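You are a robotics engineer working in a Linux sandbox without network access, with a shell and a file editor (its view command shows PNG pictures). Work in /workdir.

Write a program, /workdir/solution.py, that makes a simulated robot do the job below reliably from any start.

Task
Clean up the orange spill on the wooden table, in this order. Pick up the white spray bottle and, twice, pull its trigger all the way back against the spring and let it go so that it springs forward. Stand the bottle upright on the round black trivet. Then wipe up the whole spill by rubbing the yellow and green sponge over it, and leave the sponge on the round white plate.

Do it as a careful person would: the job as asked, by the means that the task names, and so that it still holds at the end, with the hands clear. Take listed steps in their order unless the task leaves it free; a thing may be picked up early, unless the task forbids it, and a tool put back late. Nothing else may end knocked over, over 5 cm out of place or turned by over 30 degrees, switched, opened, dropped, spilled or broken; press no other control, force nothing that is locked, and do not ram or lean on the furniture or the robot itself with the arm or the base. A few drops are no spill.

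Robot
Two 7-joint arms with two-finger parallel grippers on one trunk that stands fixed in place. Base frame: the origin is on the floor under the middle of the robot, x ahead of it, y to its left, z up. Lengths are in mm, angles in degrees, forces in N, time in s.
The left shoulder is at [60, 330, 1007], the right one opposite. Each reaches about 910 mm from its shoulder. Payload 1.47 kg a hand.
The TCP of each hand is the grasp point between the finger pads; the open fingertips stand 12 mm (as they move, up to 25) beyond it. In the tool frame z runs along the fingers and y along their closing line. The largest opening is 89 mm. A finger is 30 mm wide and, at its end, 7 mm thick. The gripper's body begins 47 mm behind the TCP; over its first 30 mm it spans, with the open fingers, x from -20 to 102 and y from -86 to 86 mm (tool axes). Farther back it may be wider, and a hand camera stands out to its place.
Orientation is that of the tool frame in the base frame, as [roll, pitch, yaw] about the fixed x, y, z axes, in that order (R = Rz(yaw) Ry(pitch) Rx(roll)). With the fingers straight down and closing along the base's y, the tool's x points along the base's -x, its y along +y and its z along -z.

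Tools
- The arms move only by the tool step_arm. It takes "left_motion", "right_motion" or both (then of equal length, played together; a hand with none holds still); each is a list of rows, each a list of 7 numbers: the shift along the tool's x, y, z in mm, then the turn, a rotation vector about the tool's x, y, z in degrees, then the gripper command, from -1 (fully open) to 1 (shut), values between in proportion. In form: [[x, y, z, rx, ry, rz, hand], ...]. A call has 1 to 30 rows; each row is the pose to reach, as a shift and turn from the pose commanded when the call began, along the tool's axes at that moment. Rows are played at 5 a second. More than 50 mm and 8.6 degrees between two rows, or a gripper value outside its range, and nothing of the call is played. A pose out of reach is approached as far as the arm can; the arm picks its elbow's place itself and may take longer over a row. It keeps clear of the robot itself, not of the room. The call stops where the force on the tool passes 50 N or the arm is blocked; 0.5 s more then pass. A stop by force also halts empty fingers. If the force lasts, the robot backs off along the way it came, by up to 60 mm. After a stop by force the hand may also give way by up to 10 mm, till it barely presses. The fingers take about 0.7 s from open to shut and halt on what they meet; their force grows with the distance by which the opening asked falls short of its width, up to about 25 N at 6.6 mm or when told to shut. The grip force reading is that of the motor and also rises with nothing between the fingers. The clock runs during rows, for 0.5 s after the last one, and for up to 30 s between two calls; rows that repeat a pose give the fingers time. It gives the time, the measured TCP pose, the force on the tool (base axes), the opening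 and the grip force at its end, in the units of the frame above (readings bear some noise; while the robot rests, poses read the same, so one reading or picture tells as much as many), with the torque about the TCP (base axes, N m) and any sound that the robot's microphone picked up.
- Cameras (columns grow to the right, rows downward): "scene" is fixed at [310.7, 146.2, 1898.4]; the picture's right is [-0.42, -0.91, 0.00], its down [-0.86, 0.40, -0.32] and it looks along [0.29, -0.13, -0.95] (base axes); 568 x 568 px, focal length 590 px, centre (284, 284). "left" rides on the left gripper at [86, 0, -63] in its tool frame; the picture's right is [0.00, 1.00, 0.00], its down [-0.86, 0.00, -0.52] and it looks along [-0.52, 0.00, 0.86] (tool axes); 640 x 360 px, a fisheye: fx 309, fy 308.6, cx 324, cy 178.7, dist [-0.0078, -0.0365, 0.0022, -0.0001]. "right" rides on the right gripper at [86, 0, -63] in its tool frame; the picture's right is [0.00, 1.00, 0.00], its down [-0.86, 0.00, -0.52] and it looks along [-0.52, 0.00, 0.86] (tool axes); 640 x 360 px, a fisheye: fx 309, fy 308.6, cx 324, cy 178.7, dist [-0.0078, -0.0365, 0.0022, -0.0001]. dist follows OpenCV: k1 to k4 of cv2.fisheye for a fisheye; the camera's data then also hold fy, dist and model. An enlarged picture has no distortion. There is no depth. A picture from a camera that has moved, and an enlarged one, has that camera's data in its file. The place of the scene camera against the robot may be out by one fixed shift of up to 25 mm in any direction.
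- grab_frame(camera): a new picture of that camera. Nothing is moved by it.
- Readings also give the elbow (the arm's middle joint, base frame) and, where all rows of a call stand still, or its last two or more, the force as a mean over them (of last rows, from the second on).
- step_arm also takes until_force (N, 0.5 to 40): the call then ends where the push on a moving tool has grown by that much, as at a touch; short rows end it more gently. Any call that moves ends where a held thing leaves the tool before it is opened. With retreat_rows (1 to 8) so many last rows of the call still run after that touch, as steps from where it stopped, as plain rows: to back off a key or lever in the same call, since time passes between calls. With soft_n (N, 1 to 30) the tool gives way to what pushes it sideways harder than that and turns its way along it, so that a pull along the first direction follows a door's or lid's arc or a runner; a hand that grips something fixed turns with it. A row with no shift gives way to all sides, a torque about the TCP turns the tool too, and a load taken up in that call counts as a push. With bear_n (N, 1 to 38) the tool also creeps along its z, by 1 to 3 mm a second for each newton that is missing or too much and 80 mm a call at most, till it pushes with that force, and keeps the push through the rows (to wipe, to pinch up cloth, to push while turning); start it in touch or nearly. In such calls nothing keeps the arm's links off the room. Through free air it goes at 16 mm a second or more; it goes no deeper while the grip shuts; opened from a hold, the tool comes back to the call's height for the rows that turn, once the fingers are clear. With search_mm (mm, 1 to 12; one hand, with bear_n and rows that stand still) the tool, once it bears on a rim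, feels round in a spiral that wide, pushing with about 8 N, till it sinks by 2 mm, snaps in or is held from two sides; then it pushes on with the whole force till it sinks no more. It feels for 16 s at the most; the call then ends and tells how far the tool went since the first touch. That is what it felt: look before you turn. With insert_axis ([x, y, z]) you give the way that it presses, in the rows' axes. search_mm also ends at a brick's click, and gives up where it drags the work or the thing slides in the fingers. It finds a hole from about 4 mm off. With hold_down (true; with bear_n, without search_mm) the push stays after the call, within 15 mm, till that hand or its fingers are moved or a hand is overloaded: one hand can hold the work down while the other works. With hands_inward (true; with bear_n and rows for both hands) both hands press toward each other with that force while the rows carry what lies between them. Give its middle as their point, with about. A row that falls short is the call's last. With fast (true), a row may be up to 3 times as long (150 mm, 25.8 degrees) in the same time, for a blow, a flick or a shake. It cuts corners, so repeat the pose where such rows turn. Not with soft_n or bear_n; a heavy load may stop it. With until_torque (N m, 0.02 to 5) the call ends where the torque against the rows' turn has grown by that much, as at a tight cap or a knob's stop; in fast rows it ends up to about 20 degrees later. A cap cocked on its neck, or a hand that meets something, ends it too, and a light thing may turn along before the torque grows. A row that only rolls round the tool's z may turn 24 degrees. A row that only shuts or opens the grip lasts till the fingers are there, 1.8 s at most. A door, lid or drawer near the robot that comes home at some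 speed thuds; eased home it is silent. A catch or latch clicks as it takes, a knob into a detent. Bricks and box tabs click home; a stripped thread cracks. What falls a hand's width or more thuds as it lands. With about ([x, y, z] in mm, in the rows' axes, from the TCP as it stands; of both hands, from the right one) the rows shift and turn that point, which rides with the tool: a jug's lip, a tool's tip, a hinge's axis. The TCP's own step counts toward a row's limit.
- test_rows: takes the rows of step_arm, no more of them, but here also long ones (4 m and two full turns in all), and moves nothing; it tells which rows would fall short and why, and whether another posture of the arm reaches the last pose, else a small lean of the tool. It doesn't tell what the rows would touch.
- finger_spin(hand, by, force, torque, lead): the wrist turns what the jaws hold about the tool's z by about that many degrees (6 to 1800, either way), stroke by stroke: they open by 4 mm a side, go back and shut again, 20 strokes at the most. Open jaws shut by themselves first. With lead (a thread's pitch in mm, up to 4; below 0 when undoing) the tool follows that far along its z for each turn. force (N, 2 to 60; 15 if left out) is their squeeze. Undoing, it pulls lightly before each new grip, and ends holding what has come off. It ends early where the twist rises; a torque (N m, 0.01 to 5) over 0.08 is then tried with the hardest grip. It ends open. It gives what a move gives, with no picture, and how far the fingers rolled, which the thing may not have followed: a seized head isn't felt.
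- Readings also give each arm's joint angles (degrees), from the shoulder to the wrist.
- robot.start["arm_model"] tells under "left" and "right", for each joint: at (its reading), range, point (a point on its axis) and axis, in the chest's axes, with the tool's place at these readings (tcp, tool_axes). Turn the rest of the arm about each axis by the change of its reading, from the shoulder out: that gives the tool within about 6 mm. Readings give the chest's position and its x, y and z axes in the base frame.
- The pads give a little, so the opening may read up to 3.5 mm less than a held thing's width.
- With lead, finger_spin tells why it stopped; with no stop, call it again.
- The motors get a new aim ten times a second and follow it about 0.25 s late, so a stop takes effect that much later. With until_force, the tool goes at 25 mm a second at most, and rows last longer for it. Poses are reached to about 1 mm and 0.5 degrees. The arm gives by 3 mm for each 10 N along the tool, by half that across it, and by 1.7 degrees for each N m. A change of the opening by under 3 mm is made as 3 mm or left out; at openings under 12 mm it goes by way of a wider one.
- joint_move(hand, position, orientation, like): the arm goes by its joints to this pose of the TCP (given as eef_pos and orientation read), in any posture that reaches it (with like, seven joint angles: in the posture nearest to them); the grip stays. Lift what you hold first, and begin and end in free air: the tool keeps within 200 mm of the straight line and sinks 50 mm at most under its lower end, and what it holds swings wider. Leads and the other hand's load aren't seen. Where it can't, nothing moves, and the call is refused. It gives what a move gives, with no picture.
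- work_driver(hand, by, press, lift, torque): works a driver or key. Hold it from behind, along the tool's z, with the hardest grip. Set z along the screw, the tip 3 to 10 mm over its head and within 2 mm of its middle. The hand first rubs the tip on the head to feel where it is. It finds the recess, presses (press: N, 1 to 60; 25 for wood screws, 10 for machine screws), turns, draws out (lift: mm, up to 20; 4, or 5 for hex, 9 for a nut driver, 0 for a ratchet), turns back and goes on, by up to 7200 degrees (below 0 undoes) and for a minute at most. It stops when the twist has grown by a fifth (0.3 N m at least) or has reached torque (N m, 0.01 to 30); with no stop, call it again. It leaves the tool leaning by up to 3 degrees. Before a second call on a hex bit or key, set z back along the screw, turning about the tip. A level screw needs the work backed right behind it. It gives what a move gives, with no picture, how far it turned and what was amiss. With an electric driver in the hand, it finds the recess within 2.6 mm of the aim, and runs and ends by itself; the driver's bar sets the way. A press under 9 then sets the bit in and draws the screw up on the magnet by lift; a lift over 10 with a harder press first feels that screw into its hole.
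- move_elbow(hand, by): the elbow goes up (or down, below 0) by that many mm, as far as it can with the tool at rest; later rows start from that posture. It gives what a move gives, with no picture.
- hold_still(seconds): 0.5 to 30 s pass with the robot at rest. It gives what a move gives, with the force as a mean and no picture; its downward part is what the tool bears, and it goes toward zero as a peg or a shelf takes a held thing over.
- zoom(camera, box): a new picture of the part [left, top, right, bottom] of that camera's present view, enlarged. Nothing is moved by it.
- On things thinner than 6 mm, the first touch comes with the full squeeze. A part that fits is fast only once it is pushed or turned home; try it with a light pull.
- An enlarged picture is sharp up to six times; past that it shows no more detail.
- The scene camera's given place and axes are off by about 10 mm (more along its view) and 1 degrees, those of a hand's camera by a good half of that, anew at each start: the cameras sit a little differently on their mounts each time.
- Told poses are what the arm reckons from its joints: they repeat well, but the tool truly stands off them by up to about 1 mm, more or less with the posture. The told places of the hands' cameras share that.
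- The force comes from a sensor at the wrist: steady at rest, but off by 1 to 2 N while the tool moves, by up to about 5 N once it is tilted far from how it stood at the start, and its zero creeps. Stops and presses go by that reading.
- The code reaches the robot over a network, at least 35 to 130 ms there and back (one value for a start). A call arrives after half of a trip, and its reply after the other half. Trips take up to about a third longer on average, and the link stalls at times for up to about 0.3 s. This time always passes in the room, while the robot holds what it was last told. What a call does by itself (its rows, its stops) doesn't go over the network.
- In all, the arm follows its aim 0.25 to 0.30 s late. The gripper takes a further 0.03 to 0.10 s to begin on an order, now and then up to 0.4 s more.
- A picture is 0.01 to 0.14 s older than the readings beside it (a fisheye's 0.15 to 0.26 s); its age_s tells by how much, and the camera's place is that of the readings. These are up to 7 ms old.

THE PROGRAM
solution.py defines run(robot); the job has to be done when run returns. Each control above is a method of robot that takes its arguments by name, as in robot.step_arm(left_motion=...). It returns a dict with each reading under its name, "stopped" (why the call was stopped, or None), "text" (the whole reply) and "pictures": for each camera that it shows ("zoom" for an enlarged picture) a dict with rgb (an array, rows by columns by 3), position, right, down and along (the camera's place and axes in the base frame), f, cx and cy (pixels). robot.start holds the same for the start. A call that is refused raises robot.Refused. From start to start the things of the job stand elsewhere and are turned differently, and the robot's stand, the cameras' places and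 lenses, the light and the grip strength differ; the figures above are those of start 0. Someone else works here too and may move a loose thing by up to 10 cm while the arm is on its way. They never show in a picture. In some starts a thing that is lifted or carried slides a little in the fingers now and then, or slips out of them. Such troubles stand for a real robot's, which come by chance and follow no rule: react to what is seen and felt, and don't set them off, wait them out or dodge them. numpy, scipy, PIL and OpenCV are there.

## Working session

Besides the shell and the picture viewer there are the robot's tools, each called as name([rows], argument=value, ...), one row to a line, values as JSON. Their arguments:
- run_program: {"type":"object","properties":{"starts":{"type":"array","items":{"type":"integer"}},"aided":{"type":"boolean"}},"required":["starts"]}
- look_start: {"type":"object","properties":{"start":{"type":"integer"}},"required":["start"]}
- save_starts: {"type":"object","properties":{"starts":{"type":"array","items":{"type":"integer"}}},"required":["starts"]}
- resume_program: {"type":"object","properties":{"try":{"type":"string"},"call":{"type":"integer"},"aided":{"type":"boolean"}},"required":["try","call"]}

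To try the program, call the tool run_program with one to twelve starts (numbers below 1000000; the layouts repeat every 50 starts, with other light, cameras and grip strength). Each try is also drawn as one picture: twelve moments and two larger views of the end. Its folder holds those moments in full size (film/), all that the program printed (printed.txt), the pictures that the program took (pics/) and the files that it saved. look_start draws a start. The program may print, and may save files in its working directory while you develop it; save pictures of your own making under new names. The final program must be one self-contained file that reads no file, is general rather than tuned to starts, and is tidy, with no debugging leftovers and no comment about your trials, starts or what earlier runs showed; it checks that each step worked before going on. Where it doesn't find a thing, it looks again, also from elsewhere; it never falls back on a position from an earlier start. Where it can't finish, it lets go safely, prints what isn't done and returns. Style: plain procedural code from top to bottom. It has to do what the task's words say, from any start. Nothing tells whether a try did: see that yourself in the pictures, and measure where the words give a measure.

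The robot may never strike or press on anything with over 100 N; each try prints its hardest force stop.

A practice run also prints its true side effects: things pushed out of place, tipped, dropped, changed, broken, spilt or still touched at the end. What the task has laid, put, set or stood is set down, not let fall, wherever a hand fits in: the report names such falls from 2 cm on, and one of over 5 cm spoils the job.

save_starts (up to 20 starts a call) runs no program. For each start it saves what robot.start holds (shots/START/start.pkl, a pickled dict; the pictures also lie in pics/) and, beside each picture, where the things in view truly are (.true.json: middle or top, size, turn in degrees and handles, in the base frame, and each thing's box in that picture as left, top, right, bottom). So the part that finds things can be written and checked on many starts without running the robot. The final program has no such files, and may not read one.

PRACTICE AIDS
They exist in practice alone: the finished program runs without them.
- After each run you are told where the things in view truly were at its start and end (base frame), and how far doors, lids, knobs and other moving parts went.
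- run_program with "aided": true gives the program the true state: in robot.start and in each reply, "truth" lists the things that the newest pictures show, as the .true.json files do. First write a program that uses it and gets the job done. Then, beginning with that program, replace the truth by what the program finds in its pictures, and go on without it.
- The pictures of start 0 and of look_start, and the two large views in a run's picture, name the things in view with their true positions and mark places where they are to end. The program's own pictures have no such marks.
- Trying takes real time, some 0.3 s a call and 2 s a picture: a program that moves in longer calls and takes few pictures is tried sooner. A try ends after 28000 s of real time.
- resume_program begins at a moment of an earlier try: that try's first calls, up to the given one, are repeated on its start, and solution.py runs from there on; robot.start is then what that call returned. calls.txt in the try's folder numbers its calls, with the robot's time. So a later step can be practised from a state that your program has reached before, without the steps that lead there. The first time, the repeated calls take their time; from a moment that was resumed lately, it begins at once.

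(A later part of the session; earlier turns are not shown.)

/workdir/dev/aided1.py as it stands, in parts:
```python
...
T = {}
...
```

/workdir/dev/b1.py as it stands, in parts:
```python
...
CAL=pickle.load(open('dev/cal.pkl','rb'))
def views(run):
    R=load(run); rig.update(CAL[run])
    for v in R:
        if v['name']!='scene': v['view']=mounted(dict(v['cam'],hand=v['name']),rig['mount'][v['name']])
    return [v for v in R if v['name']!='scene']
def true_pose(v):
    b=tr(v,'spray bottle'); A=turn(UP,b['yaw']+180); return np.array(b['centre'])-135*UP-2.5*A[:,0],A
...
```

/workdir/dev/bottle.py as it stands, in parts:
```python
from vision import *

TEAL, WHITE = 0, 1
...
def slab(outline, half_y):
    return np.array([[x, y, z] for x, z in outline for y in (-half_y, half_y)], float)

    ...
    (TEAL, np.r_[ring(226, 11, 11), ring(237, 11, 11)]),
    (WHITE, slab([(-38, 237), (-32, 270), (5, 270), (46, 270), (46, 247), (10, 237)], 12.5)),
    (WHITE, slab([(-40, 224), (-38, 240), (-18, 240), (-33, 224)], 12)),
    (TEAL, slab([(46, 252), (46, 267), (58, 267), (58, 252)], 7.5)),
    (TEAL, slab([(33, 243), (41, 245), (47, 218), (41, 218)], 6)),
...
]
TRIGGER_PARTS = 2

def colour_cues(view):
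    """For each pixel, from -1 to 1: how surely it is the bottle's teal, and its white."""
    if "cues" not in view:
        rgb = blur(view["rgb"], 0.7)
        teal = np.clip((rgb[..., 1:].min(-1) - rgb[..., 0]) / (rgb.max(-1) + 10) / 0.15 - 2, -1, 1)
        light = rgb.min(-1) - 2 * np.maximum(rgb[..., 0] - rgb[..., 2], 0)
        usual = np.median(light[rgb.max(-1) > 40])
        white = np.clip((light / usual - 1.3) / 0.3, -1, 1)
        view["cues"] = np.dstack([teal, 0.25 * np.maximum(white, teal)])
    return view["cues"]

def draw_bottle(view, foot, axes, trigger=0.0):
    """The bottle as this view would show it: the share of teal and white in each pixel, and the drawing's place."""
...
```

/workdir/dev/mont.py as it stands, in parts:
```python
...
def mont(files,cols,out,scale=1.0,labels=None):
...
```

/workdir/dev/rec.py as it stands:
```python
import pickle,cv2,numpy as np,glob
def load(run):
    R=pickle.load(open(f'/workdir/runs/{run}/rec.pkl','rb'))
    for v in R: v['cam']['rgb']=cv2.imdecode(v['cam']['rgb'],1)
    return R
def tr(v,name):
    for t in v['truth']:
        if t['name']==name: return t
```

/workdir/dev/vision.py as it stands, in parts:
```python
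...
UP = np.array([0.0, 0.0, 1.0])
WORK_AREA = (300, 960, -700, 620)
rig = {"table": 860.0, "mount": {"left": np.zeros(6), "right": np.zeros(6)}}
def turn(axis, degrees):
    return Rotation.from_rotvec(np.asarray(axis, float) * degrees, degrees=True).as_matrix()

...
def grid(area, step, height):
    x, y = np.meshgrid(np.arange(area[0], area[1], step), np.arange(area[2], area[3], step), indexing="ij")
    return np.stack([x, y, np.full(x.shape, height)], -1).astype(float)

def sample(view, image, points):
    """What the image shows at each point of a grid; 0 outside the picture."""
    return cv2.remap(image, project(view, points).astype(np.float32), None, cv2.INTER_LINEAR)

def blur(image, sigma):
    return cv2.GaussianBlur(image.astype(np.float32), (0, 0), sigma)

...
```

View /workdir/dev/m1.png

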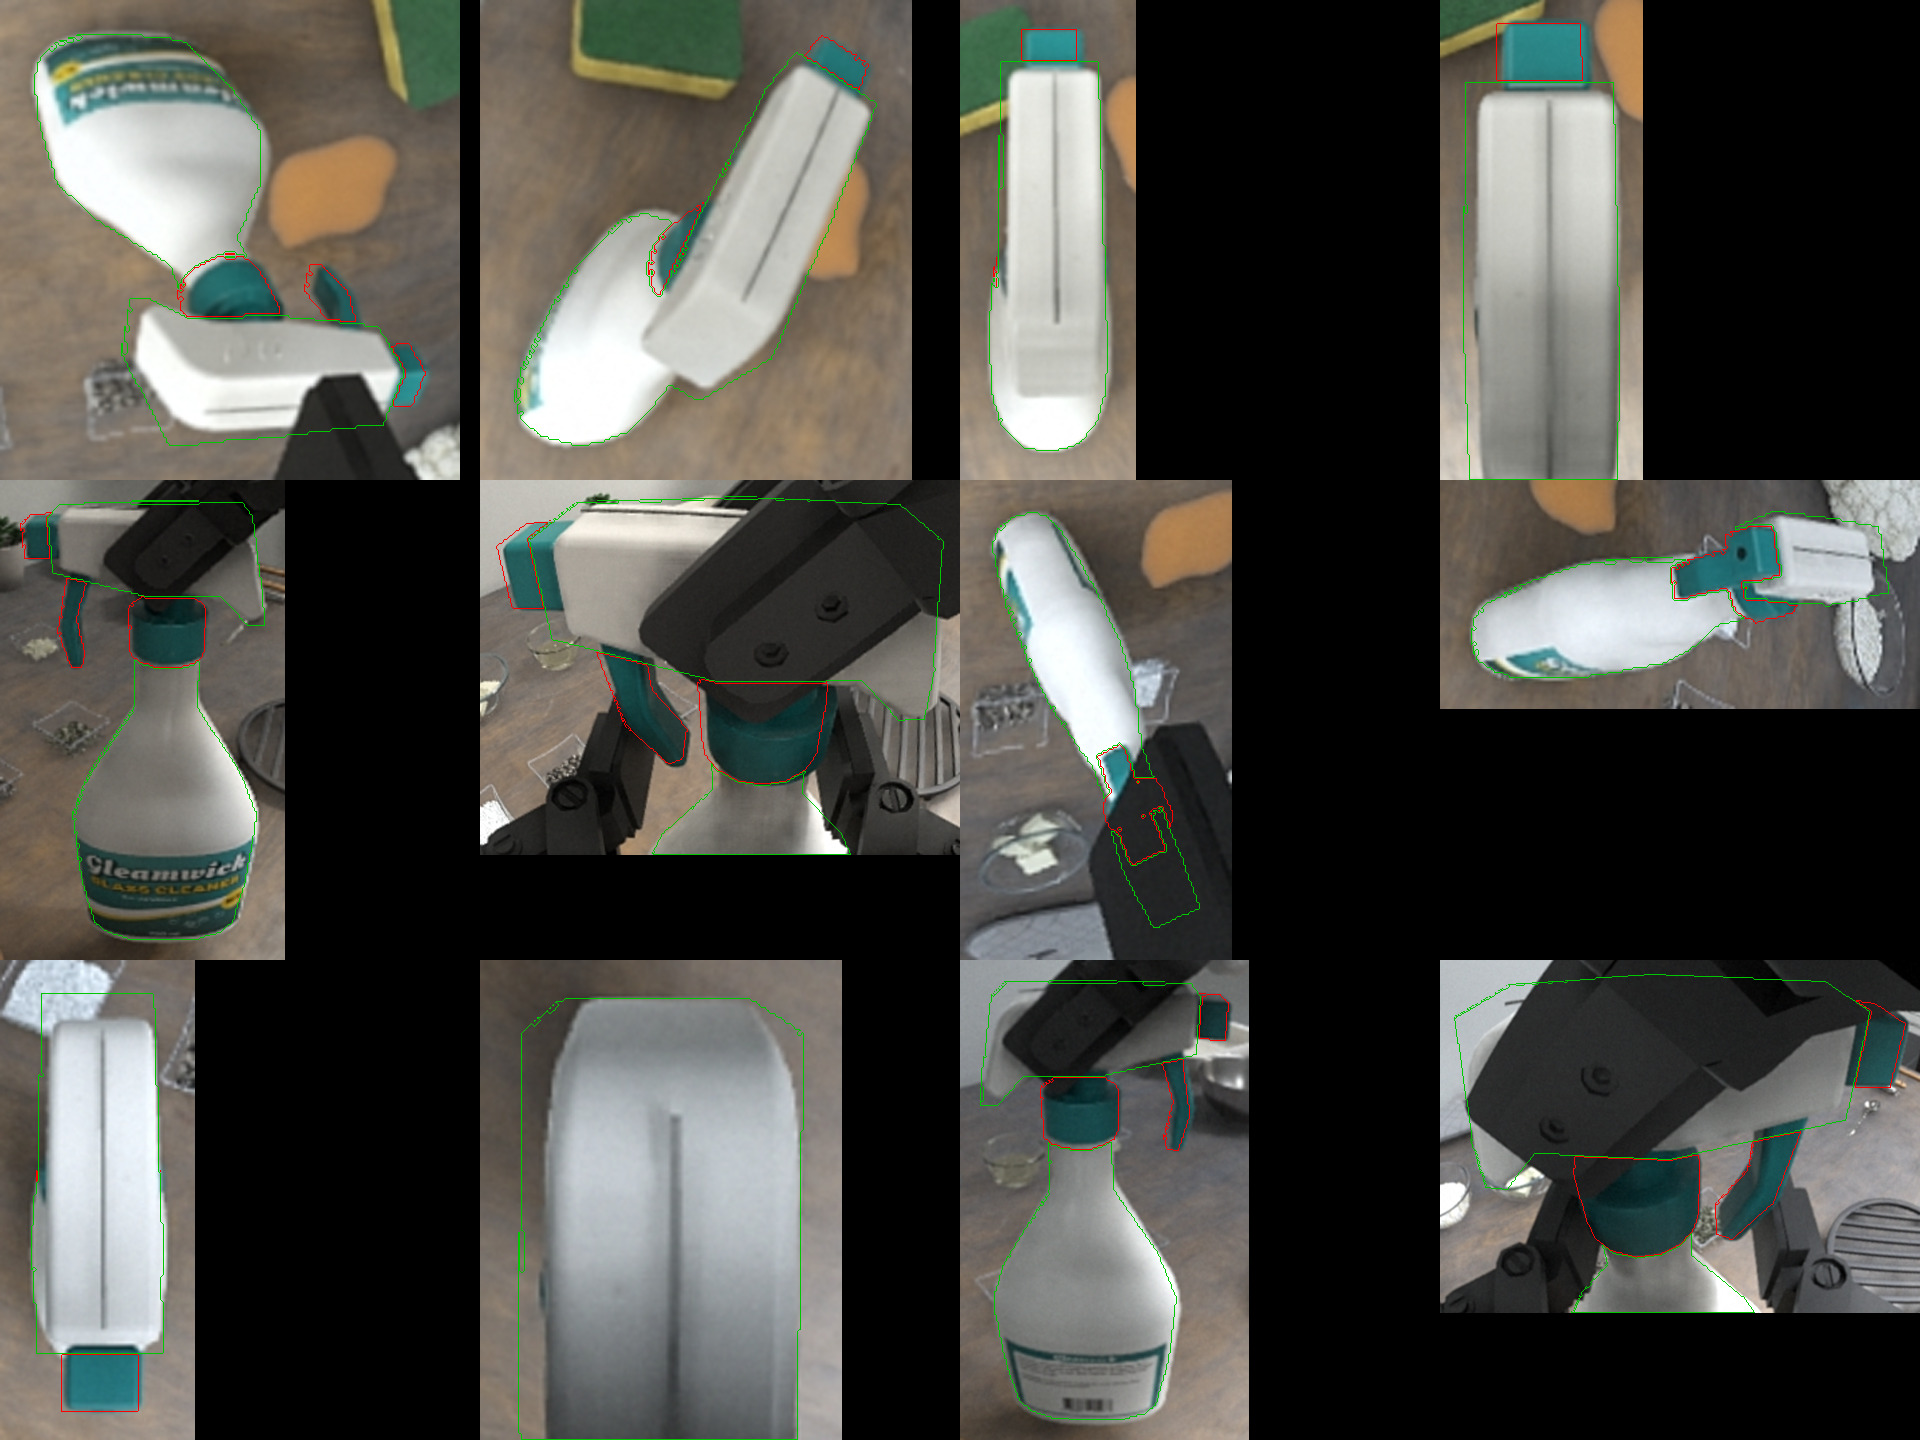

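```bash
cd /workdir; python - <<'E'
s=open('dev/bottle.py').read()
s=s.replace("slab([(-38, 237), (-32, 270), (5, 270), (46, 270), (46, 247), (10, 237)], 12.5)","slab([(-38, 237), (-35, 257), (-25, 269), (5, 269.5), (44.5, 268), (44.5, 247), (10, 237)], 12)")
s=s.replace("slab([(46, 252), (46, 267), (58, 267), (58, 252)], 7.5)","slab([(44.5, 252), (44.5, 266.5), (57, 266.5), (57, 252)], 7.5)")
s+='''
HEAD = np.array([0, 0, 240.0])
MARKS = np.array([[0, 0, 216], [51, 0, 259], [43, 0, 220]], float)
FOOT_MOVES = [(0, 6), (1, 6), (5, 8)]
HAND_MOVES = [(0, 5), (2, 5), (4, 4)]

def bottle_score(views, foot, axes, trigger=0.0):
    """How well the drawn bottle agrees with the views, and the most that it could."""
    score = most = 0.0
    for view in views:
        canvas, low, high = draw_bottle(view, foot, axes, trigger)
        if np.all(high > low):
            mm2 = (np.linalg.norm(foot + axes @ HEAD - view["eye"]) / view["f"]) ** 2 / 255
            score += mm2 * np.vdot(canvas.astype(np.float32), colour_cues(view)[low[1]:high[1], low[0]:high[0]])
            most += mm2 * np.dot(cv2.sumElems(canvas)[:2], CUE_WEIGHTS)
    return score, most

def fit_bottle(views, foot, axes, moves, trigger=0.0):
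    """Shifts and turns the drawn bottle till it agrees best; a move is (0 to 5 for shift or turn in its axes, first step)."""
    def placed(x):
        change = np.zeros(6)
        change[[k for k, _ in moves]] = x * [step for _, step in moves]
        turned = axes @ turn(change[3:], 1)
        return foot + axes @ (HEAD + change[:3]) - turned @ HEAD, turned

    x = np.zeros(len(moves))
    for size in (1.0, -0.5):
        simplex = x + size * np.eye(len(x) + 1, len(x), -1)
        x = minimize(lambda x: -bottle_score(views, *placed(x), trigger)[0], x, method="Nelder-Mead",
                     options={"initial_simplex": simplex, "xatol": 0.06, "fatol": 1e9, "maxfev": 40 * len(x)}).x
    score, most = bottle_score(views, *placed(x), trigger)
    return {"foot": placed(x)[0], "axes": placed(x)[1], "score": score, "match": score / (most + 1)}

def search_bottle(views, height, lying=np.eye(3), step=6):
    """Likely (foot, axes) of a bottle that rests at this height, from where the views show its teal parts."""
    votes = []
    for mark in MARKS @ lying.T:
        cells = grid(WORK_AREA, step, height + mark[2])
        votes.append(sum(blur(sample(v, np.maximum(colour_cues(v)[..., 0], 0), cells), 0.8) for v in views))
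    yaws = np.arange(0, 360, 12)
    total = np.array([sum(np.roll(vote, -np.round(shift[:2] / step).astype(int), (0, 1))
                          for vote, shift in zip(votes, MARKS @ (turn(UP, yaw) @ lying).T)) for yaw in yaws])
    peaks = np.argwhere((total == maximum_filter(total, (3, 5, 5), mode="wrap")) & (total > 0.25 * total.max()))
    peaks = sorted(peaks.tolist(), key=lambda peak: -total[tuple(peak)])[:40]
    return [(np.r_[cells[i, j, :2], height], turn(UP, yaws[k]) @ lying) for k, i, j in peaks]

def locate_bottle(views, guesses=()):
    poses = search_bottle(views, rig["table"]) + list(guesses)
    poses.sort(key=lambda pose: -bottle_score(views, *pose)[0])
    fits = [fit_bottle(views, *pose, FOOT_MOVES) for pose in poses[:3]]
    return max(fits, key=lambda fit: fit["score"], default=None)
'''
s=s.replace("0.25 * np.maximum(white, teal)])","np.maximum(white, teal)]) * np.float32(CUE_WEIGHTS)").replace("TRIGGER_PARTS = 2","TRIGGER_PARTS = 2\nCUE_WEIGHTS = [1.0, 0.1]")
s=s.replace("from vision import *","from vision import *\nfrom scipy.ndimage import maximum_filter")
open('dev/bottle.py','w').write(s)
E
cat > dev/b2.py <<'E'
from b1 import *
import time,bottle
if len(sys.argv)>1: bottle.CUE_WEIGHTS[1]=float(sys.argv[1])
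def err(f,v):
    p,A=true_pose(v); d=(f['foot']+f['axes']@HEAD-p-A@HEAD)@A; w=Rotation.from_matrix(A.T@f['axes']).as_rotvec(degrees=True)
    return np.r_[d,w]
for run in sorted(CAL):
    V=views(run); s=run[4:].ljust(8)
    for tag,hands in(('survey','left right'),('pre','left right'),('pre','right'),('near','right'),('at','right')):
        vs=[x for x in V if x['tag']==tag and x['name'] in hands]; t=time.time()
        p,A=true_pose(vs[-1])
        if tag in('near','at'): f=fit_bottle([x['view'] for x in vs],p+[4,-4,0],A@turn(UP,5),FOOT_MOVES)
        else: f=locate_bottle([x['view'] for x in vs])
        e=err(f,vs[-1]) if f else np.zeros(6); s+=' | %s %5.1f %5.1f %5.1f m%.2f t%.1f'%(tag[:3],e[0],e[1],e[5],f['match'] if f else -9,time.time()-t)
    print(s)
E
cd /workdir; PYTHONPATH=dev python dev/b2.py
```

```text
Traceback (most recent call last):
  File "/workdir/dev/b2.py", line 1, in <module>
    from b1 import *
  File "/workdir/dev/b1.py", line 2, in <module>
    from rec import *; from bottle import *; from mont import mont
    ^^^^^^^^^^^^^^^^^
  File "/workdir/dev/rec.py", line 1, in <module>
    import pickle,cv2,numpy as np,glob
ModuleNotFoundError: No module named 'cv2'
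```

```bash
cd /workdir; python dev/b2.py
```

```text
start10  | sur  -0.3   0.4  -0.0 m0.30 t1.1 | pre  -0.6  -1.6   0.0 m0.15 t0.3 | pre  74.0  -2.2  -0.7 m0.23 t0.1 | nea  -0.6  -1.9   0.9 m0.91 t0.1 | at  -1.1  -1.9   0.7 m0.89 t0.1
start9   | sur   0.2  -0.1   0.7 m0.37 t1.0 | pre  -0.6  -0.9   1.7 m0.45 t0.3 | pre  83.5  -8.6  -2.0 m0.29 t0.1 | nea   1.0  -0.1  -1.2 m0.89 t0.1 | at   1.5  -0.9  -0.7 m0.86 t0.1
start11  | sur   0.2   0.2   0.7 m0.40 t1.0 | pre   1.2  -0.2   1.6 m0.50 t0.3 | pre  -0.1   0.4   0.6 m0.78 t0.1 | nea  -0.1   1.3   0.5 m0.71 t0.1 | at   2.4   3.6   7.2 m0.54 t0.1
start12  | sur  -1.7  -0.1   1.3 m0.47 t1.0 | pre  -2.3   0.3   1.6 m0.53 t0.3 | pre  -1.4   0.3  -0.3 m0.88 t0.1 | nea  -0.6   0.6  -0.6 m0.90 t0.1 | at  -0.5   1.0  -1.1 m0.81 t0.1
start13  | sur  -0.1  -0.9  -0.6 m0.37 t1.0 | pre  -0.4  -1.8   0.5 m0.42 t0.3 | pre  83.4   5.6  -0.8 m0.17 t0.1 | nea   0.1  -1.1   0.2 m0.91 t0.1 | at   0.2  -2.5   1.4 m0.70 t0.1
start14  | sur   0.2   1.2  -0.4 m0.46 t1.0 | pre  -0.9  -1.0  -0.6 m0.35 t0.3 | pre  82.8   0.2   0.2 m0.18 t0.1 | nea  -0.3   0.0   0.2 m0.90 t0.1 | at  -0.4  -1.0   1.1 m0.92 t0.1
start15  | sur  -1.2  -1.6  -0.2 m0.43 t1.0 | pre  -2.5  -3.4   0.5 m0.51 t0.3 | pre  84.1  -2.5  -0.1 m0.04 t0.1 | nea  -1.1  -2.6   0.0 m0.87 t0.1 | at  -0.8  -3.0   0.8 m0.68 t0.1
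start16  | sur  -0.5  -0.3  -0.3 m0.39 t1.0 | pre   0.6   1.4  -0.6 m0.48 t0.3 | pre   0.4   1.2  -0.4 m0.88 t0.1 | nea  -0.0   1.1  -0.2 m0.75 t0.1 | at  -1.1  20.0  40.4 m0.70 t0.1
start17  | sur  -0.1  -2.0   2.8 m0.50 t1.1 | pre  -1.2  -0.6   0.5 m0.50 t0.3 | pre  81.1   8.4   1.5 m0.08 t0.1 | nea  -0.4  -1.0   0.8 m0.82 t0.1 | at  -0.6   0.6  -1.4 m0.71 t0.1
start18  | sur   1.0   0.3  -0.4 m0.57 t1.0 | pre   1.9   0.1   1.5 m0.56 t0.3 | pre   0.5   0.1   1.1 m0.78 t0.1 | nea   1.4   0.7   0.3 m0.78 t0.1 | at   2.6   1.1   2.5 m0.69 t0.1
start19  | sur   0.3   0.3  -0.1 m0.33 t1.0 | pre  -0.7  -2.5   1.8 m0.26 t0.3 | pre  36.3   0.8   1.1 m0.24 t0.1 | nea   0.3  -1.2   0.2 m0.91 t0.1 | at   0.4  -2.2   1.2 m0.82 t0.1
```

```bash
cd /workdir; cat > dev/b3.py <<'E'
from b1 import *
import time,bottle
def err(f,v):
    p,A=true_pose(v); d=(f['foot']+f['axes']@HEAD-p-A@HEAD)@A; w=Rotation.from_matrix(A.T@f['axes']).as_rotvec(degrees=True)
    return np.r_[d,w]
def tool(v,h='right'): return np.array(v['r'][h+'_eef_pos']),Rotation.from_euler('xyz',v['r'][h+'_orientation'],degrees=True).as_matrix()
for run in sorted(CAL):
    V=views(run); s=run[9:].ljust(3)
    g=[x for x in V if x['tag']=='gripped'][0]; p,A=true_pose(g); q,Q=tool(g); rel=((p-q)@Q,Q.T@A)
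    for tag,hands,k in(('lifted','right',0),('presented','left',0),('pinpre','left',0),('pinnear','left',0),('pulled','left',0),('freed','left',1),('over trivet','left right',0),('over trivet','right',0)):
        vs=[x for x in V if x['tag']==tag and x['name'] in hands]
        if hands=='left': vs=vs[k:k+1]
        q,Q=tool(vs[0]); foot,A=q+Q@rel[0],Q@rel[1]; W=[x['view'] for x in vs]; trig=20*(tag=='pulled')
        f=fit_bottle(W,foot,A,HAND_MOVES,trig); e=err(f,vs[-1])
        s+=' |%s %4.1f %4.1f %4.1f m%.1f'%(tag[:4],e[0],e[2],e[4],f['match'])
        if tag in('pulled','freed','pinpre'):
            a=np.arange(-6,29,1.); s+=' T%2.0f'%a[np.argmax([bottle_score(W,f['foot'],f['axes'],t)[0] for t in a])]
    print(s)
E
python dev/b3.py
```

```text
10  |lift 34.8 -79.7 -16.4 m0.9 |pres -3.0  1.6  1.0 m0.2 |pinp -1.8 -0.5  0.5 m0.2 T-1 |pinn -1.5 -1.2  0.2 m0.3 |pull -2.8 -1.9 -1.8 m0.1 T19 |free -3.9 -1.5 -2.1 m0.0 T 0 |over -4.8  2.7  0.9 m0.1 |over 19.1 -44.0 -20.0 m1.0
9   |lift 35.2 -77.8 -26.8 m0.9 |pres -3.4  0.0  0.3 m0.1 |pinp -1.6  0.7  0.2 m0.2 T-1 |pinn -1.7  0.5 -0.1 m0.2 |pull -3.1 -0.7 -2.3 m0.1 T20 |free -3.2 -0.7 -2.0 m0.1 T-1 |over -2.7  3.8  1.0 m-0.0 |over 136.1 -402.4 46.4 m0.8
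11  |lift  0.8 -9.8  5.4 m-0.2 |pres  1.5  1.2 -0.6 m0.3 |pinp  0.1  0.3 -0.6 m0.1 T 0 |pinn  0.8 -0.1 -0.5 m0.2 |pull  0.6 -0.5 -0.6 m0.1 T18 |free  1.8 -0.2 -0.0 m-0.0 T-1 |over -2.0  3.5 -2.4 m0.0 |over 94.1 -513.6 58.5 m0.5
12  |lift 50.9 -96.5 -35.0 m0.8 |pres -4.5  2.1  2.4 m0.2 |pinp -2.8  1.7  0.2 m0.2 T 0 |pinn -1.8  0.9  0.2 m0.2 |pull -4.2 -0.9 -2.4 m0.1 T20 |free -4.7 -1.3 -3.0 m0.1 T 0 |over -6.4  5.9 -0.8 m0.0 |over 24.2 -55.8 -30.9 m0.9
13  |lift 34.7 -83.8 -17.8 m0.9 |pres -1.9  1.0  0.3 m0.2 |pinp -0.4  0.1  0.6 m0.2 T-1 |pinn -0.2 -0.2  0.3 m0.2 |pull -2.4 -2.3 -1.7 m0.1 T18 |free -1.8 -1.7 -1.4 m0.1 T 0 |over -1.5 -1.7  1.5 m0.0 |over 18.2 -37.9 -17.2 m1.0
14  |lift 21.6 -49.9 -16.6 m1.0 |pres -2.3  1.1 -0.0 m0.3 |pinp -1.2  0.1  0.5 m0.2 T-1 |pinn -0.9 -0.3  0.1 m0.2 |pull -1.9 -1.7 -1.5 m-0.0 T18 |free -2.3 -2.5 -3.0 m-0.1 T 0 |over -3.6  4.0 -0.2 m0.2 |over 31.0 -49.8 -36.4 m0.9
15  |lift 40.8 -91.4 -15.0 m0.9 |pres -2.1  2.6  0.3 m0.3 |pinp -0.6  1.4  0.7 m0.3 T 0 |pinn -0.6  0.1  0.1 m0.2 |pull -2.0 -0.9 -1.6 m0.0 T18 |free -2.5 -1.4 -1.8 m-0.1 T-2 |over -3.8  3.2 -0.2 m0.1 |over 19.3 -41.8 -18.0 m0.9
16  |lift 141.2 -400.5 41.8 m0.2 |pres  0.9  1.1 -0.8 m0.2 |pinp  1.4  0.8 -0.7 m0.2 T 0 |pinn  2.0  1.1 -0.4 m0.2 |pull  0.5  0.4 -0.5 m0.1 T19 |free  1.9  0.4 -0.1 m-0.1 T-1 |over  4.6  1.9  1.1 m0.1 |over 172.9 -334.9 114.5 m0.5
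17  |lift 74.2 -170.3 -45.7 m0.5 |pres -0.9  1.2  0.7 m0.3 |pinp  0.0 -0.4  0.0 m0.1 T-1 |pinn -0.1 -0.6  0.2 m0.2 |pull -1.2 -2.8 -2.5 m-0.2 T20 |free  0.1 -4.5 -5.5 m-0.4 T 2 |over -2.9  3.5 -0.4 m0.2 |over 19.1 -50.7 -16.2 m0.9
18  |lift -3.2 -30.9  5.3 m0.1 |pres  1.9  2.4 -0.9 m0.2 |pinp  2.9  0.4  0.4 m0.2 T 0 |pinn  3.2 -0.4  0.2 m0.2 |pull  3.0 -1.5  0.3 m-0.1 T19 |free  4.5 -1.3  0.9 m-0.3 T-1 |over  1.8  2.8 -1.3 m0.2 |over 102.8 -283.4 48.3 m0.4
19  |lift 28.4 -98.4 -5.0 m0.9 |pres -3.3  1.3  0.4 m0.1 |pinp -1.6 -0.2  0.3 m0.2 T-1 |pinn -1.5 -0.6  0.1 m0.2 |pull -3.8 -2.0 -2.1 m0.0 T18 |free -3.3 -1.5 -2.4 m-0.0 T-1 |over -3.8  5.7  1.2 m-0.0 |over 45.0 -113.9 -30.7 m0.8
```

```bash
cd /workdir; cat > dev/p1.py <<'E'
from b1 import *
ims=[]
for run in ('007_start10','008_start12','008_start14','008_start19'):
    V=views(run); S=[x for x in V if x['tag']=='survey']; c=[tr(x,'trivet') for x in S if tr(x,'trivet')][0]['centre']
    cells=grid((c[0]-120,c[0]+120,c[1]-120,c[1]+120),1,rig['table']+18)
    P=np.array([sample(x['view'],x['view']['rgb'],cells) for x in S]).astype(float); P[P.sum(-1)<100]=np.nan
    row=[np.nanmedian(P,0)]+[P[k] for k in(1,3,7)]
    for tag in('presented','over trivet'):
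        x=[x for x in V if x['tag']==tag and x['name']=='right'][0]; row.append(sample(x['view'],x['view']['rgb'],cells))
    ims+=[np.nan_to_num(r).astype(np.uint8)[...,::-1] for r in row]
mont(ims,6,'dev/m1.png')
E
python dev/p1.py 2>/dev/null
```

```text
(no output)
```

View /workdir/dev/m1.png

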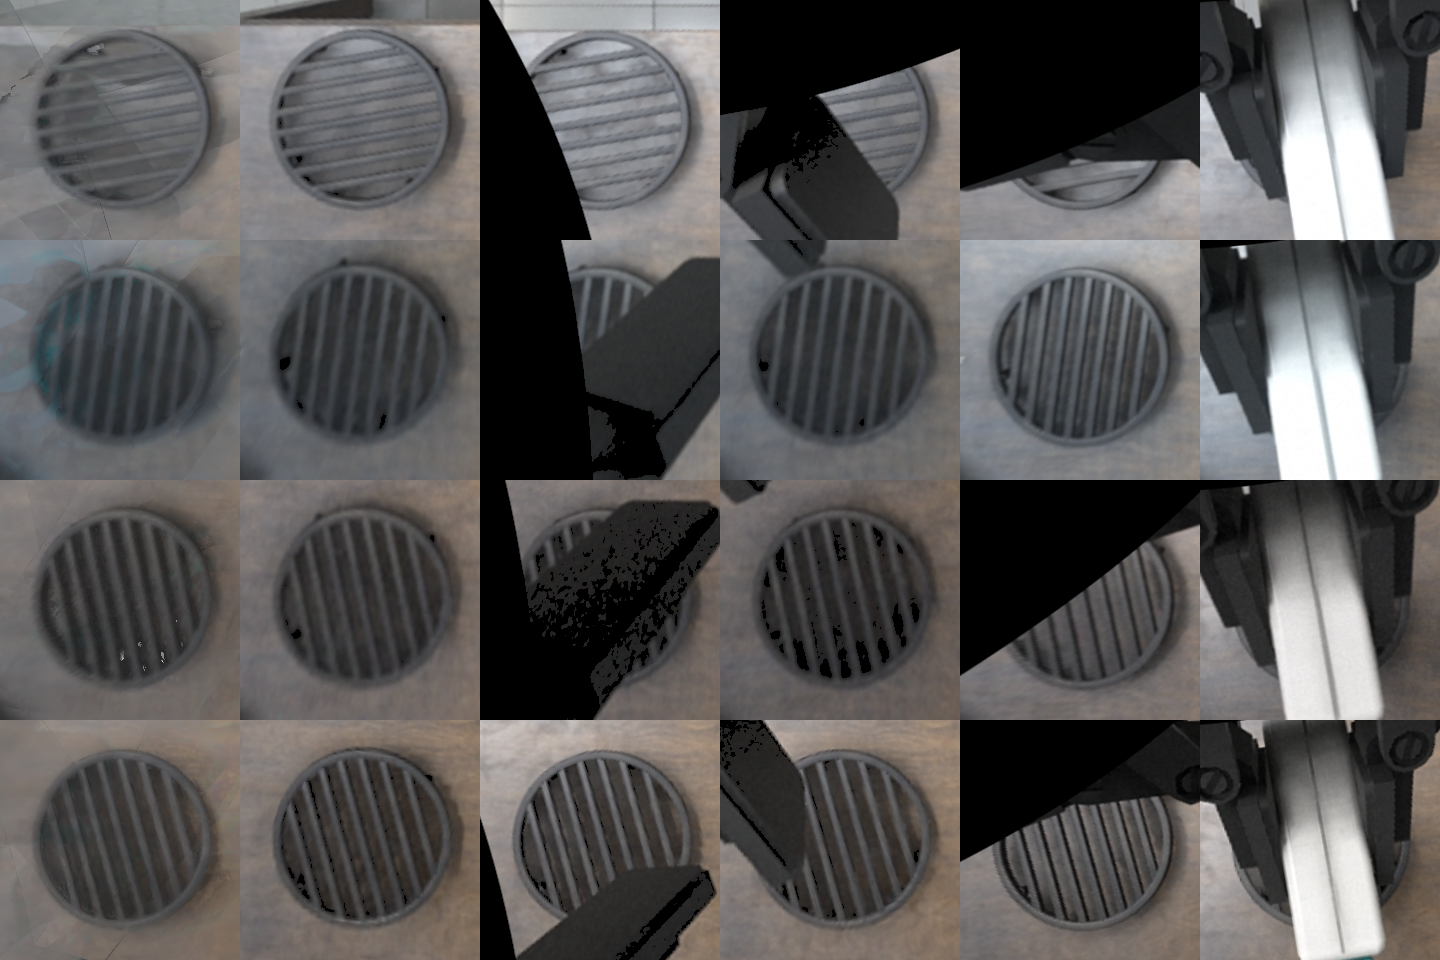

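```bash
cd /workdir; python - <<'E'
s=open('dev/bottle.py').read()
s=s.replace("""            mm2 = (np.linalg.norm(foot + axes @ HEAD - view["eye"]) / view["f"]) ** 2 / 255
            score += mm2 * np.vdot(canvas.astype(np.float32), colour_cues(view)[low[1]:high[1], low[0]:high[0]])
            most += mm2 * np.dot(cv2.sumElems(canvas)[:2], CUE_WEIGHTS)
    return score, most""","""            cues = colour_cues(view)[low[1]:high[1], low[0]:high[0]]
            teal, white = cv2.sumElems(canvas * cues)[:2]
            score += teal + WHITE_WEIGHT * white
            found += np.sum(canvas[..., TEAL] * (cues[..., TEAL] > 0))
            drawn += np.sum(canvas[..., TEAL] * (cues[..., TEAL] != 0))
    return score / 255, found / (drawn + 2550)""").replace("score = most = 0.0","score = found = drawn = 0.0")
s=s.replace("""    score, most = bottle_score(views, *placed(x), trigger)
""","""    score, match = bottle_score(views, *placed(x), trigger)
""").replace('score / (most + 1)','match').replace("CUE_WEIGHTS = [1.0, 0.1]","WHITE_WEIGHT = 0.1")
s=s.replace("""        view["cues"] = np.dstack([teal, np.maximum(white, teal)]) * np.float32(CUE_WEIGHTS)""","""        hidden = (rgb.max(-1) < 0.55 * usual) & (teal < 0)
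        view["cues"] = np.dstack([teal, np.maximum(white, teal)]) * ~hidden[..., None]""")
open('dev/bottle.py','w').write(s)
E
cat > dev/flat.py <<'E'
from bottle import *
CELL = 2.0
TRIVET_HEIGHT, PLATE_HEIGHT = 18, 20
SPONGE = (90, 60, 32)

def offsets(radius):
    """Place of each cell of a square kernel from its middle, as x + iy."""
    steps = np.arange(-int(radius / CELL), int(radius / CELL) + 1) * CELL
    return steps[:, None] + 1j * steps[None, :]

def average(plan, kernel):
    """Mean of the plan under the kernel, for each place of the kernel."""
    return fftconvolve(plan, np.conj(kernel[::-1, ::-1]), "same") / np.abs(kernel).sum()

def find_disc(views, radius, height, white, area=WORK_AREA):
    """Middle of the round thing of this radius that is white, or else barred, and how clearly it shows."""
    cells, z = grid(area, CELL, rig["table"] + height), offsets(radius + 4)
    edges = light = shown = 0
    for view in views:
        plan = sample(view, blur(view["rgb"], 0.7), cells)
        seen = cv2.erode(np.uint8(plan.sum(-1) > 50), np.ones((5, 5)))
        slope = np.gradient(np.log(blur(plan.mean(-1), 0.6) + 10))
        slope = slope[0] + 1j * slope[1]
        edges = edges + seen * slope ** 2 / (abs(slope) ** 2 + 0.03 ** 2)
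        light = light + seen * (sample(view, colour_cues(view)[..., WHITE], cells) + 1) / 2
        shown = shown + seen
    edges, light = edges / (shown + 0.2), light / (shown + 0.2)
    rim = average(edges, np.exp(2j * np.angle(z)) * (abs(z) > radius - (4 if white else 11)) * (abs(z) < radius + 2)).real
    inner = 1.0 * (abs(z) < radius - 15)
    inside = average(light, inner) if white else abs(average(edges, inner))
    score = np.sqrt(np.maximum(rim, 0) * np.maximum(inside, 0))
    best = np.unravel_index(score.argmax(), score.shape)
    if DEBUG: 
        m = score.copy(); m[np.linalg.norm(cells - cells[best], axis=-1) < 30] = 0; rig["second"] = m.max()
    return cells[best], score[best]

def find_sponge(views, base, area=WORK_AREA):
    """Middle and direction of the sponge's green top, and how clearly it shows."""
    cells, z = grid(area, CELL, base + SPONGE[2]), offsets(66)
    green = shown = 0
    for view in views:
        plan = sample(view, blur(view["rgb"], 0.7), cells)
        cue = np.clip((plan[..., 1] - plan[..., ::2].max(-1)) / (plan[..., 1] + 10) / 0.08 - 1.8, -1, 1)
        seen = (cue > 0) | (plan.max(-1) > 45)
        green, shown = green + cue * seen, shown + seen
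    green, best = green / (shown + 0.1), (-1, None, None)
    middle = np.unravel_index(average(green, 1.0 * (abs(z) < 35)).argmax(), green.shape)
    near = tuple(slice(max(k - 60, 0), k + 60) for k in middle)
    for angle in range(0, 180, 3):
        turned = z * np.exp(-1j * np.radians(angle))
        inside = np.clip((np.minimum(SPONGE[0] / 2 - abs(turned.real), SPONGE[1] / 2 - abs(turned.imag))) / CELL + 0.5, 0, 1)
        score = average(green[near], inside)
        if score.max() > best[0]:
            best = (score.max(), cells[near][np.unravel_index(score.argmax(), score.shape)], angle)
    return best[1], best[2], best[0]
from scipy.signal import fftconvolve
DEBUG=1
E
cat > dev/f1.py <<'E'
from b1 import *
from flat import *
import time
def sp_truth(v):
    c=np.array(tr(v,'sponge')['corners'])[:,:2]; e=max(c[1]-c[0],c[2]-c[1],key=np.linalg.norm); return c.mean(0),np.degrees(np.arctan2(e[1],e[0]))
for run in sorted(CAL):
    V=views(run); s=run[9:].ljust(3); t=time.time()
    T={t['name']:t for x in V if x['tag']=='survey' for t in x['truth']}
    get=lambda tag,h:[x for x in V if x['tag']==tag and x['name'] in h]
    for tag,h in(('survey','left right'),('presented','left right'),('over trivet','left right'),('placed','left right')):
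        c,q=find_disc([x['view'] for x in get(tag,h)],90,16,False); s+=' |T %3.0f %.2f/%.2f'%(np.linalg.norm(c[:2]-T['trivet']['centre'][:2]),q,rig['second'])
    for tag,h in(('survey','left right'),('wipe check','left right'),('over plate','left right'),('sponge placed','left')):
        c,q=find_disc([x['view'] for x in get(tag,h)],100,19,True); s+=' |P %3.0f %.2f/%.2f'%(np.linalg.norm(c[:2]-T['side plate']['centre'][:2]),q,rig['second'])
    for tag,h in(('survey','left right'),('sponge pre','left'),('sponge near','left'),('sponge placed','left')):
        vs=get(tag,h); c,a,q=find_sponge([x['view'] for x in vs],rig['table']+6*('placed' in tag)); p,b=sp_truth([x for x in vs if tr(x,'sponge')][0]); s+=' |S %2.0f %2.0f %.2f'%(np.linalg.norm(c[:2]-p),(a-b+90)%180-90,q)
    print(s,round(time.time()-t,1))
E
python dev/f1.py; sed -i 's/if len(sys.argv)>1.*//' dev/b2.py; python dev/b2.py; python dev/b3.py
```

```text
10  |T   3 0.35/0.23 |T   5 0.31/0.19 |T 755 0.16/0.15 |T 755 0.18/0.16 |P   1 0.92/0.40 |P   1 0.66/0.37 |P   1 0.57/0.32 |P   1 0.58/0.30 |S  1  2 0.65 |S  1 -1 0.91 |S  1 -1 0.91 |S  1  1 0.91 2.9
9   |T   3 0.43/0.29 |T   2 0.43/0.25 |T  21 0.16/0.14 |T 720 0.16/0.15 |P   1 0.89/0.39 |P   1 0.71/0.38 |P   1 0.57/0.35 |P   1 0.61/0.34 |S  0  1 0.79 |S  2  1 0.90 |S  3  1 0.90 |S  2 -2 0.90 2.7
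11  |T   3 0.59/0.40 |T   2 0.52/0.43 |T   7 0.28/0.22 |T   4 0.31/0.25 |P   1 0.87/0.40 |P   1 0.70/0.41 |P   1 0.55/0.33 |P   1 0.58/0.37 |S  0  1 0.95 |S  0  1 0.91 |S  0  1 0.91 |S  1  1 0.91 2.6
12  |T   4 0.40/0.29 |T   4 0.44/0.34 |T   4 0.25/0.22 |T   3 0.33/0.25 |P   1 0.92/0.41 |P   3 0.69/0.40 |P   1 0.59/0.32 |P   3 0.61/0.30 |S  2 -1 0.89 |S  2 -1 0.89 |S  2 -1 0.88 |S  2  1 0.87 2.8
13  |T   5 0.46/0.33 |T   6 0.45/0.29 |T   5 0.30/0.22 |T   1 0.34/0.26 |P   1 0.90/0.40 |P   1 0.71/0.40 |P   1 0.53/0.33 |P   3 0.52/0.37 |S  1  1 0.98 |S  4  1 0.91 |S  3  1 0.91 |S  2  1 0.91 2.7
14  |T   0 0.42/0.28 |T   0 0.48/0.35 |T   6 0.30/0.24 |T   0 0.36/0.27 |P   0 0.84/0.39 |P   2 0.65/0.37 |P   0 0.57/0.30 |P   0 0.60/0.35 |S  0  2 0.97 |S  0 -1 0.91 |S  0 -1 0.91 |S  1  1 0.91 2.8
15  |T   3 0.50/0.36 |T   3 0.50/0.38 |T   3 0.29/0.23 |T   1 0.34/0.26 |P   1 0.91/0.40 |P   1 0.67/0.37 |P   1 0.59/0.33 |P   1 0.61/0.27 |S  2  1 0.84 |S  3  1 0.91 |S  2  1 0.91 |S  1  1 0.90 2.7
16  |T   1 0.56/0.38 |T   1 0.48/0.38 |T   6 0.22/0.20 |T   1 0.28/0.20 |P   1 0.90/0.39 |P   1 0.62/0.37 |P   1 0.56/0.31 |P   1 0.58/0.38 |S  2 -1 0.92 |S  2 -1 0.91 |S  2 -1 0.91 |S  1  1 0.91 2.7
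17  |T   2 0.37/0.24 |T   2 0.35/0.22 |T  17 0.15/0.13 |T 972 0.13/0.13 |P   1 0.93/0.41 |P   1 0.69/0.44 |P   2 0.59/0.31 |P   1 0.60/0.29 |S  2  0 0.96 |S  1  0 0.91 |S  1  0 0.91 |S  1  1 0.90 2.7
18  |T   1 0.40/0.23 |T   3 0.34/0.23 |T  29 0.13/0.13 |T   6 0.20/0.13 |P   1 0.85/0.37 |P   1 0.64/0.36 |P   1 0.58/0.31 |P   1 0.59/0.33 |S  2  1 0.85 |S  3  1 0.91 |S  3  1 0.91 |S  2  1 0.91 2.5
19  |T   1 0.42/0.26 |T   1 0.30/0.19 |T   1 0.31/0.24 |T   1 0.35/0.28 |P   0 0.90/0.40 |P   2 0.73/0.39 |P   0 0.57/0.30 |P   0 0.61/0.39 |S  2  0 0.72 |S  2  0 0.91 |S  2  0 0.91 |S  2  1 0.90 2.7
start10  | sur   0.3   0.6  -0.3 m0.76 t1.3 | pre  -0.6  -1.6   0.8 m0.75 t0.3 | pre  74.4  -1.3   0.5 m0.00 t0.1 | nea  -0.5  -1.9   1.2 m0.96 t0.1 | at  -0.9  -1.8   1.1 m0.99 t0.1
start9   | sur   0.6  -0.6  -0.2 m0.69 t1.3 | pre  -0.2  -0.7  -0.3 m0.78 t0.3 | pre  85.7  -8.6  -1.6 m0.54 t0.1 | nea   1.4  -0.1  -1.2 m0.96 t0.1 | at   1.5  -0.9  -0.5 m0.97 t0.1
start11  | sur  -0.3   0.1   1.1 m0.76 t1.3 | pre  -0.2   0.3   0.5 m0.75 t0.4 | pre  -0.0   0.3   0.7 m0.87 t0.1 | nea  -0.4   1.2   0.3 m0.88 t0.1 | at   1.6   3.7   6.5 m0.00 t0.1
start12  | sur  -1.1  -1.2   1.1 m0.76 t1.1 | pre  -1.5   0.6  -0.4 m0.82 t0.3 | pre  -1.4   0.3  -0.5 m0.89 t0.1 | nea  -0.8   0.9  -0.9 m0.96 t0.1 | at  -0.8  -0.0  -0.0 m0.98 t0.1
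start13  | sur   0.7  -1.4   0.0 m0.72 t1.2 | pre  -0.4  -1.2   0.6 m0.80 t0.3 | pre  81.8   6.1  -1.4 m0.56 t0.1 | nea   0.1  -1.1   0.2 m0.94 t0.1 | at   0.2  -3.7   2.7 m0.98 t0.1
start14  | sur  -0.0   1.4  -1.3 m0.76 t1.1 | pre  -0.9  -0.3   0.1 m0.74 t0.3 | pre  85.7   0.8   0.7 m0.00 t0.1 | nea  -0.4   0.1   0.1 m0.95 t0.1 | at  -0.4  -0.6   0.6 m0.99 t0.1
start15  | sur  -1.2  -1.7  -0.4 m0.73 t1.2 | pre  -2.7  -2.1  -0.1 m0.77 t0.3 | pre  84.1  -2.5  -0.1 m0.00 t0.1 | nea  -1.1  -2.4  -0.1 m0.94 t0.1 | at  -0.8  -2.8   0.5 m0.98 t0.1
start16  | sur  -0.8  -0.6   0.2 m0.80 t1.1 | pre   0.7   1.4  -0.7 m0.86 t0.3 | pre   0.3   1.2  -0.3 m0.94 t0.1 | nea  -0.4   0.9  -0.1 m0.93 t0.1 | at  -6.6  21.7  55.9 m0.00 t0.1
start17  | sur  -0.1  -1.3   1.5 m0.78 t1.2 | pre  -1.0  -0.3   0.8 m0.78 t0.3 | pre  78.8   8.2   3.1 m0.61 t0.1 | nea  -0.4  -1.0   0.8 m0.94 t0.1 | at  -0.4  -0.3  -0.4 m0.99 t0.1
start18  | sur   0.9  -0.1   0.1 m0.79 t1.2 | pre   0.9  -0.0   1.0 m0.81 t0.3 | pre   0.4   0.1   0.8 m0.89 t0.1 | nea   1.3   0.8   0.3 m0.97 t0.1 | at   2.2   1.2   2.7 m0.00 t0.1
start19  | sur   0.2   1.1  -0.8 m0.71 t1.2 | pre  -0.7  -1.4   0.4 m0.70 t0.3 | pre  39.2   0.1   1.3 m0.00 t0.1 | nea   0.4  -1.1   0.4 m0.93 t0.1 | at   0.4  -2.2   1.2 m0.99 t0.1
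10  |lift -0.3 -1.2  0.7 m1.0 |pres -3.5  2.4  1.3 m0.7 |pinp -1.3 -0.1  0.7 m0.9 T 0 |pinn -1.3 -0.4  0.7 m0.9 |pull -2.4 -0.5 -0.4 m1.0 T18 |free -3.7  0.0 -0.7 m0.9 T-2 |over -5.5  4.0 -2.1 m0.9 |over -4.2  1.9 -4.8 m0.9
9   |lift  0.3  1.2  0.7 m0.9 |pres -3.5  3.7  1.0 m0.7 |pinp -1.7  1.5 -0.0 m0.8 T 0 |pinn -1.8  1.2  0.2 m0.8 |pull -3.0  0.8 -0.8 m0.8 T13 |free -3.2  0.8 -0.5 m0.8 T-2 |over -2.3  4.6 -2.1 m0.8 |over -1.1  1.7 -3.2 m0.9
11  |lift  1.0 -10.7  5.8 m0.0 |pres -0.3  2.9 -1.5 m0.7 |pinp  0.0  1.0 -0.3 m0.8 T-1 |pinn  0.9  0.8 -0.0 m0.9 |pull  0.4  0.8  0.0 m1.0 T18 |free  1.4  0.9 -0.2 m0.9 T-1 |over  1.5  3.5 -0.9 m0.4 |over  3.0 -11.0  7.1 m0.0
12  |lift  0.1  0.5 -2.8 m0.9 |pres -4.3  2.9  2.3 m0.7 |pinp -2.5  2.1  0.7 m0.9 T 0 |pinn -1.5  2.1  0.9 m0.9 |pull -4.3  0.6 -0.7 m0.9 T18 |free -5.0  0.6 -1.1 m0.8 T-2 |over -5.3  4.0 -1.6 m0.9 |over -5.2  3.7 -1.6 m0.9
13  |lift  3.6 -5.5 -8.7 m0.9 |pres -0.8  2.0  1.6 m0.7 |pinp -0.4  0.5  0.6 m0.9 T-1 |pinn -0.4  0.9  0.5 m0.9 |pull -1.7 -0.0  0.4 m1.0 T19 |free -1.5  0.0 -0.0 m0.9 T-1 |over -2.0  3.3 -1.2 m0.9 |over -1.4  3.0 -4.3 m0.9
14  |lift -0.5  2.0 -2.3 m0.9 |pres -2.0  3.0  0.1 m0.8 |pinp -1.3  0.2 -0.0 m0.9 T-1 |pinn -0.9  0.4  0.8 m0.9 |pull -1.9  0.0 -0.1 m1.0 T18 |free -2.3 -0.3 -0.6 m1.0 T-1 |over -3.9  5.4 -1.2 m0.9 |over -3.0  4.2 -2.8 m0.9
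15  |lift -0.4  0.6  1.6 m0.9 |pres -2.2  3.5  0.6 m0.7 |pinp -1.0  1.2  0.2 m0.9 T-1 |pinn -0.7  0.9  0.6 m0.9 |pull -1.6  0.3 -0.2 m1.0 T19 |free -2.2 -0.1 -0.4 m0.9 T-4 |over -2.5  0.7  0.1 m0.8 |over -3.4  3.6 -0.6 m0.9
16  |lift  5.1  4.3 -4.6 m0.0 |pres  0.2  3.5 -1.3 m0.7 |pinp  1.0  1.9 -0.3 m0.8 T-1 |pinn  2.1  2.1  0.3 m0.9 |pull  0.6  1.5  0.1 m0.9 T18 |free  1.6  1.4  0.4 m0.9 T-3 |over  3.9  3.4  0.9 m0.6 |over  1.3 -13.1  1.5 m0.0
17  |lift -1.3 -0.6  1.9 m0.9 |pres -1.0  1.5  0.7 m0.7 |pinp -0.0  0.8  0.3 m0.9 T-1 |pinn  0.1  0.4  0.6 m0.9 |pull -1.3 -1.0 -0.7 m1.0 T19 |free -1.8 -1.2 -2.0 m1.0 T 0 |over -2.5  1.4 -1.1 m0.9 |over -2.4  0.9 -1.8 m0.9
18  |lift  0.4 -12.9  5.4 m0.0 |pres  1.7  3.5 -0.8 m0.8 |pinp  2.9  1.1  0.6 m0.9 T 0 |pinn  3.2  0.8  1.2 m0.9 |pull  3.3  0.6  1.0 m1.0 T19 |free  4.1 -0.3  1.2 m0.9 T-2 |over  3.2  5.6 -1.2 m0.6 |over -0.3 -19.3  4.7 m0.0
19  |lift  0.9 -1.5 -3.2 m0.9 |pres -2.8  2.9  0.4 m0.7 |pinp -1.1  0.7  0.8 m0.9 T 0 |pinn -1.2  0.4  0.5 m0.9 |pull -3.3 -0.6 -0.1 m1.0 T18 |free -3.2  0.4 -0.4 m0.9 T-2 |over -3.5  5.2  0.5 m0.8 |over -1.7  2.4 -3.1 m0.9
```

```bash
cd /workdir; cat > dev/s1.py <<'E'
from b1 import *
import re
ims=[]
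for run in ('007_start10','007_start9','008_start11','008_start14','008_start16','008_start18'):
    V=views(run); sp=[float(x) for x in re.search(r'spill \[ *(\S+) +(\S+?) *\]',open(f'runs/{run}/log.txt').read()).groups()]
    cells=grid((sp[0]-110,sp[0]+150,sp[1]-110,sp[1]+110),1,rig['table'])
    get=lambda tag,h:[x for x in V if x['tag']==tag and x['name'] in h]
    for x in (get('survey','left')[1],get('survey','left')[2],get('wipe check','left')[0],get('end','left')[0]):
        p=sample(x['view'],blur(x['view']['rgb'],.7),cells); o=(p[...,0]-p[...,2])/(p[...,0]+10)
        ims+=[p.astype(np.uint8)[...,::-1],cv2.applyColorMap(np.clip(o*320,0,255).astype(np.uint8),cv2.COLORMAP_JET)]
mont(ims,8,'dev/m1.png',scale=.85)
E
python dev/s1.py
```

```text
(no output)
```

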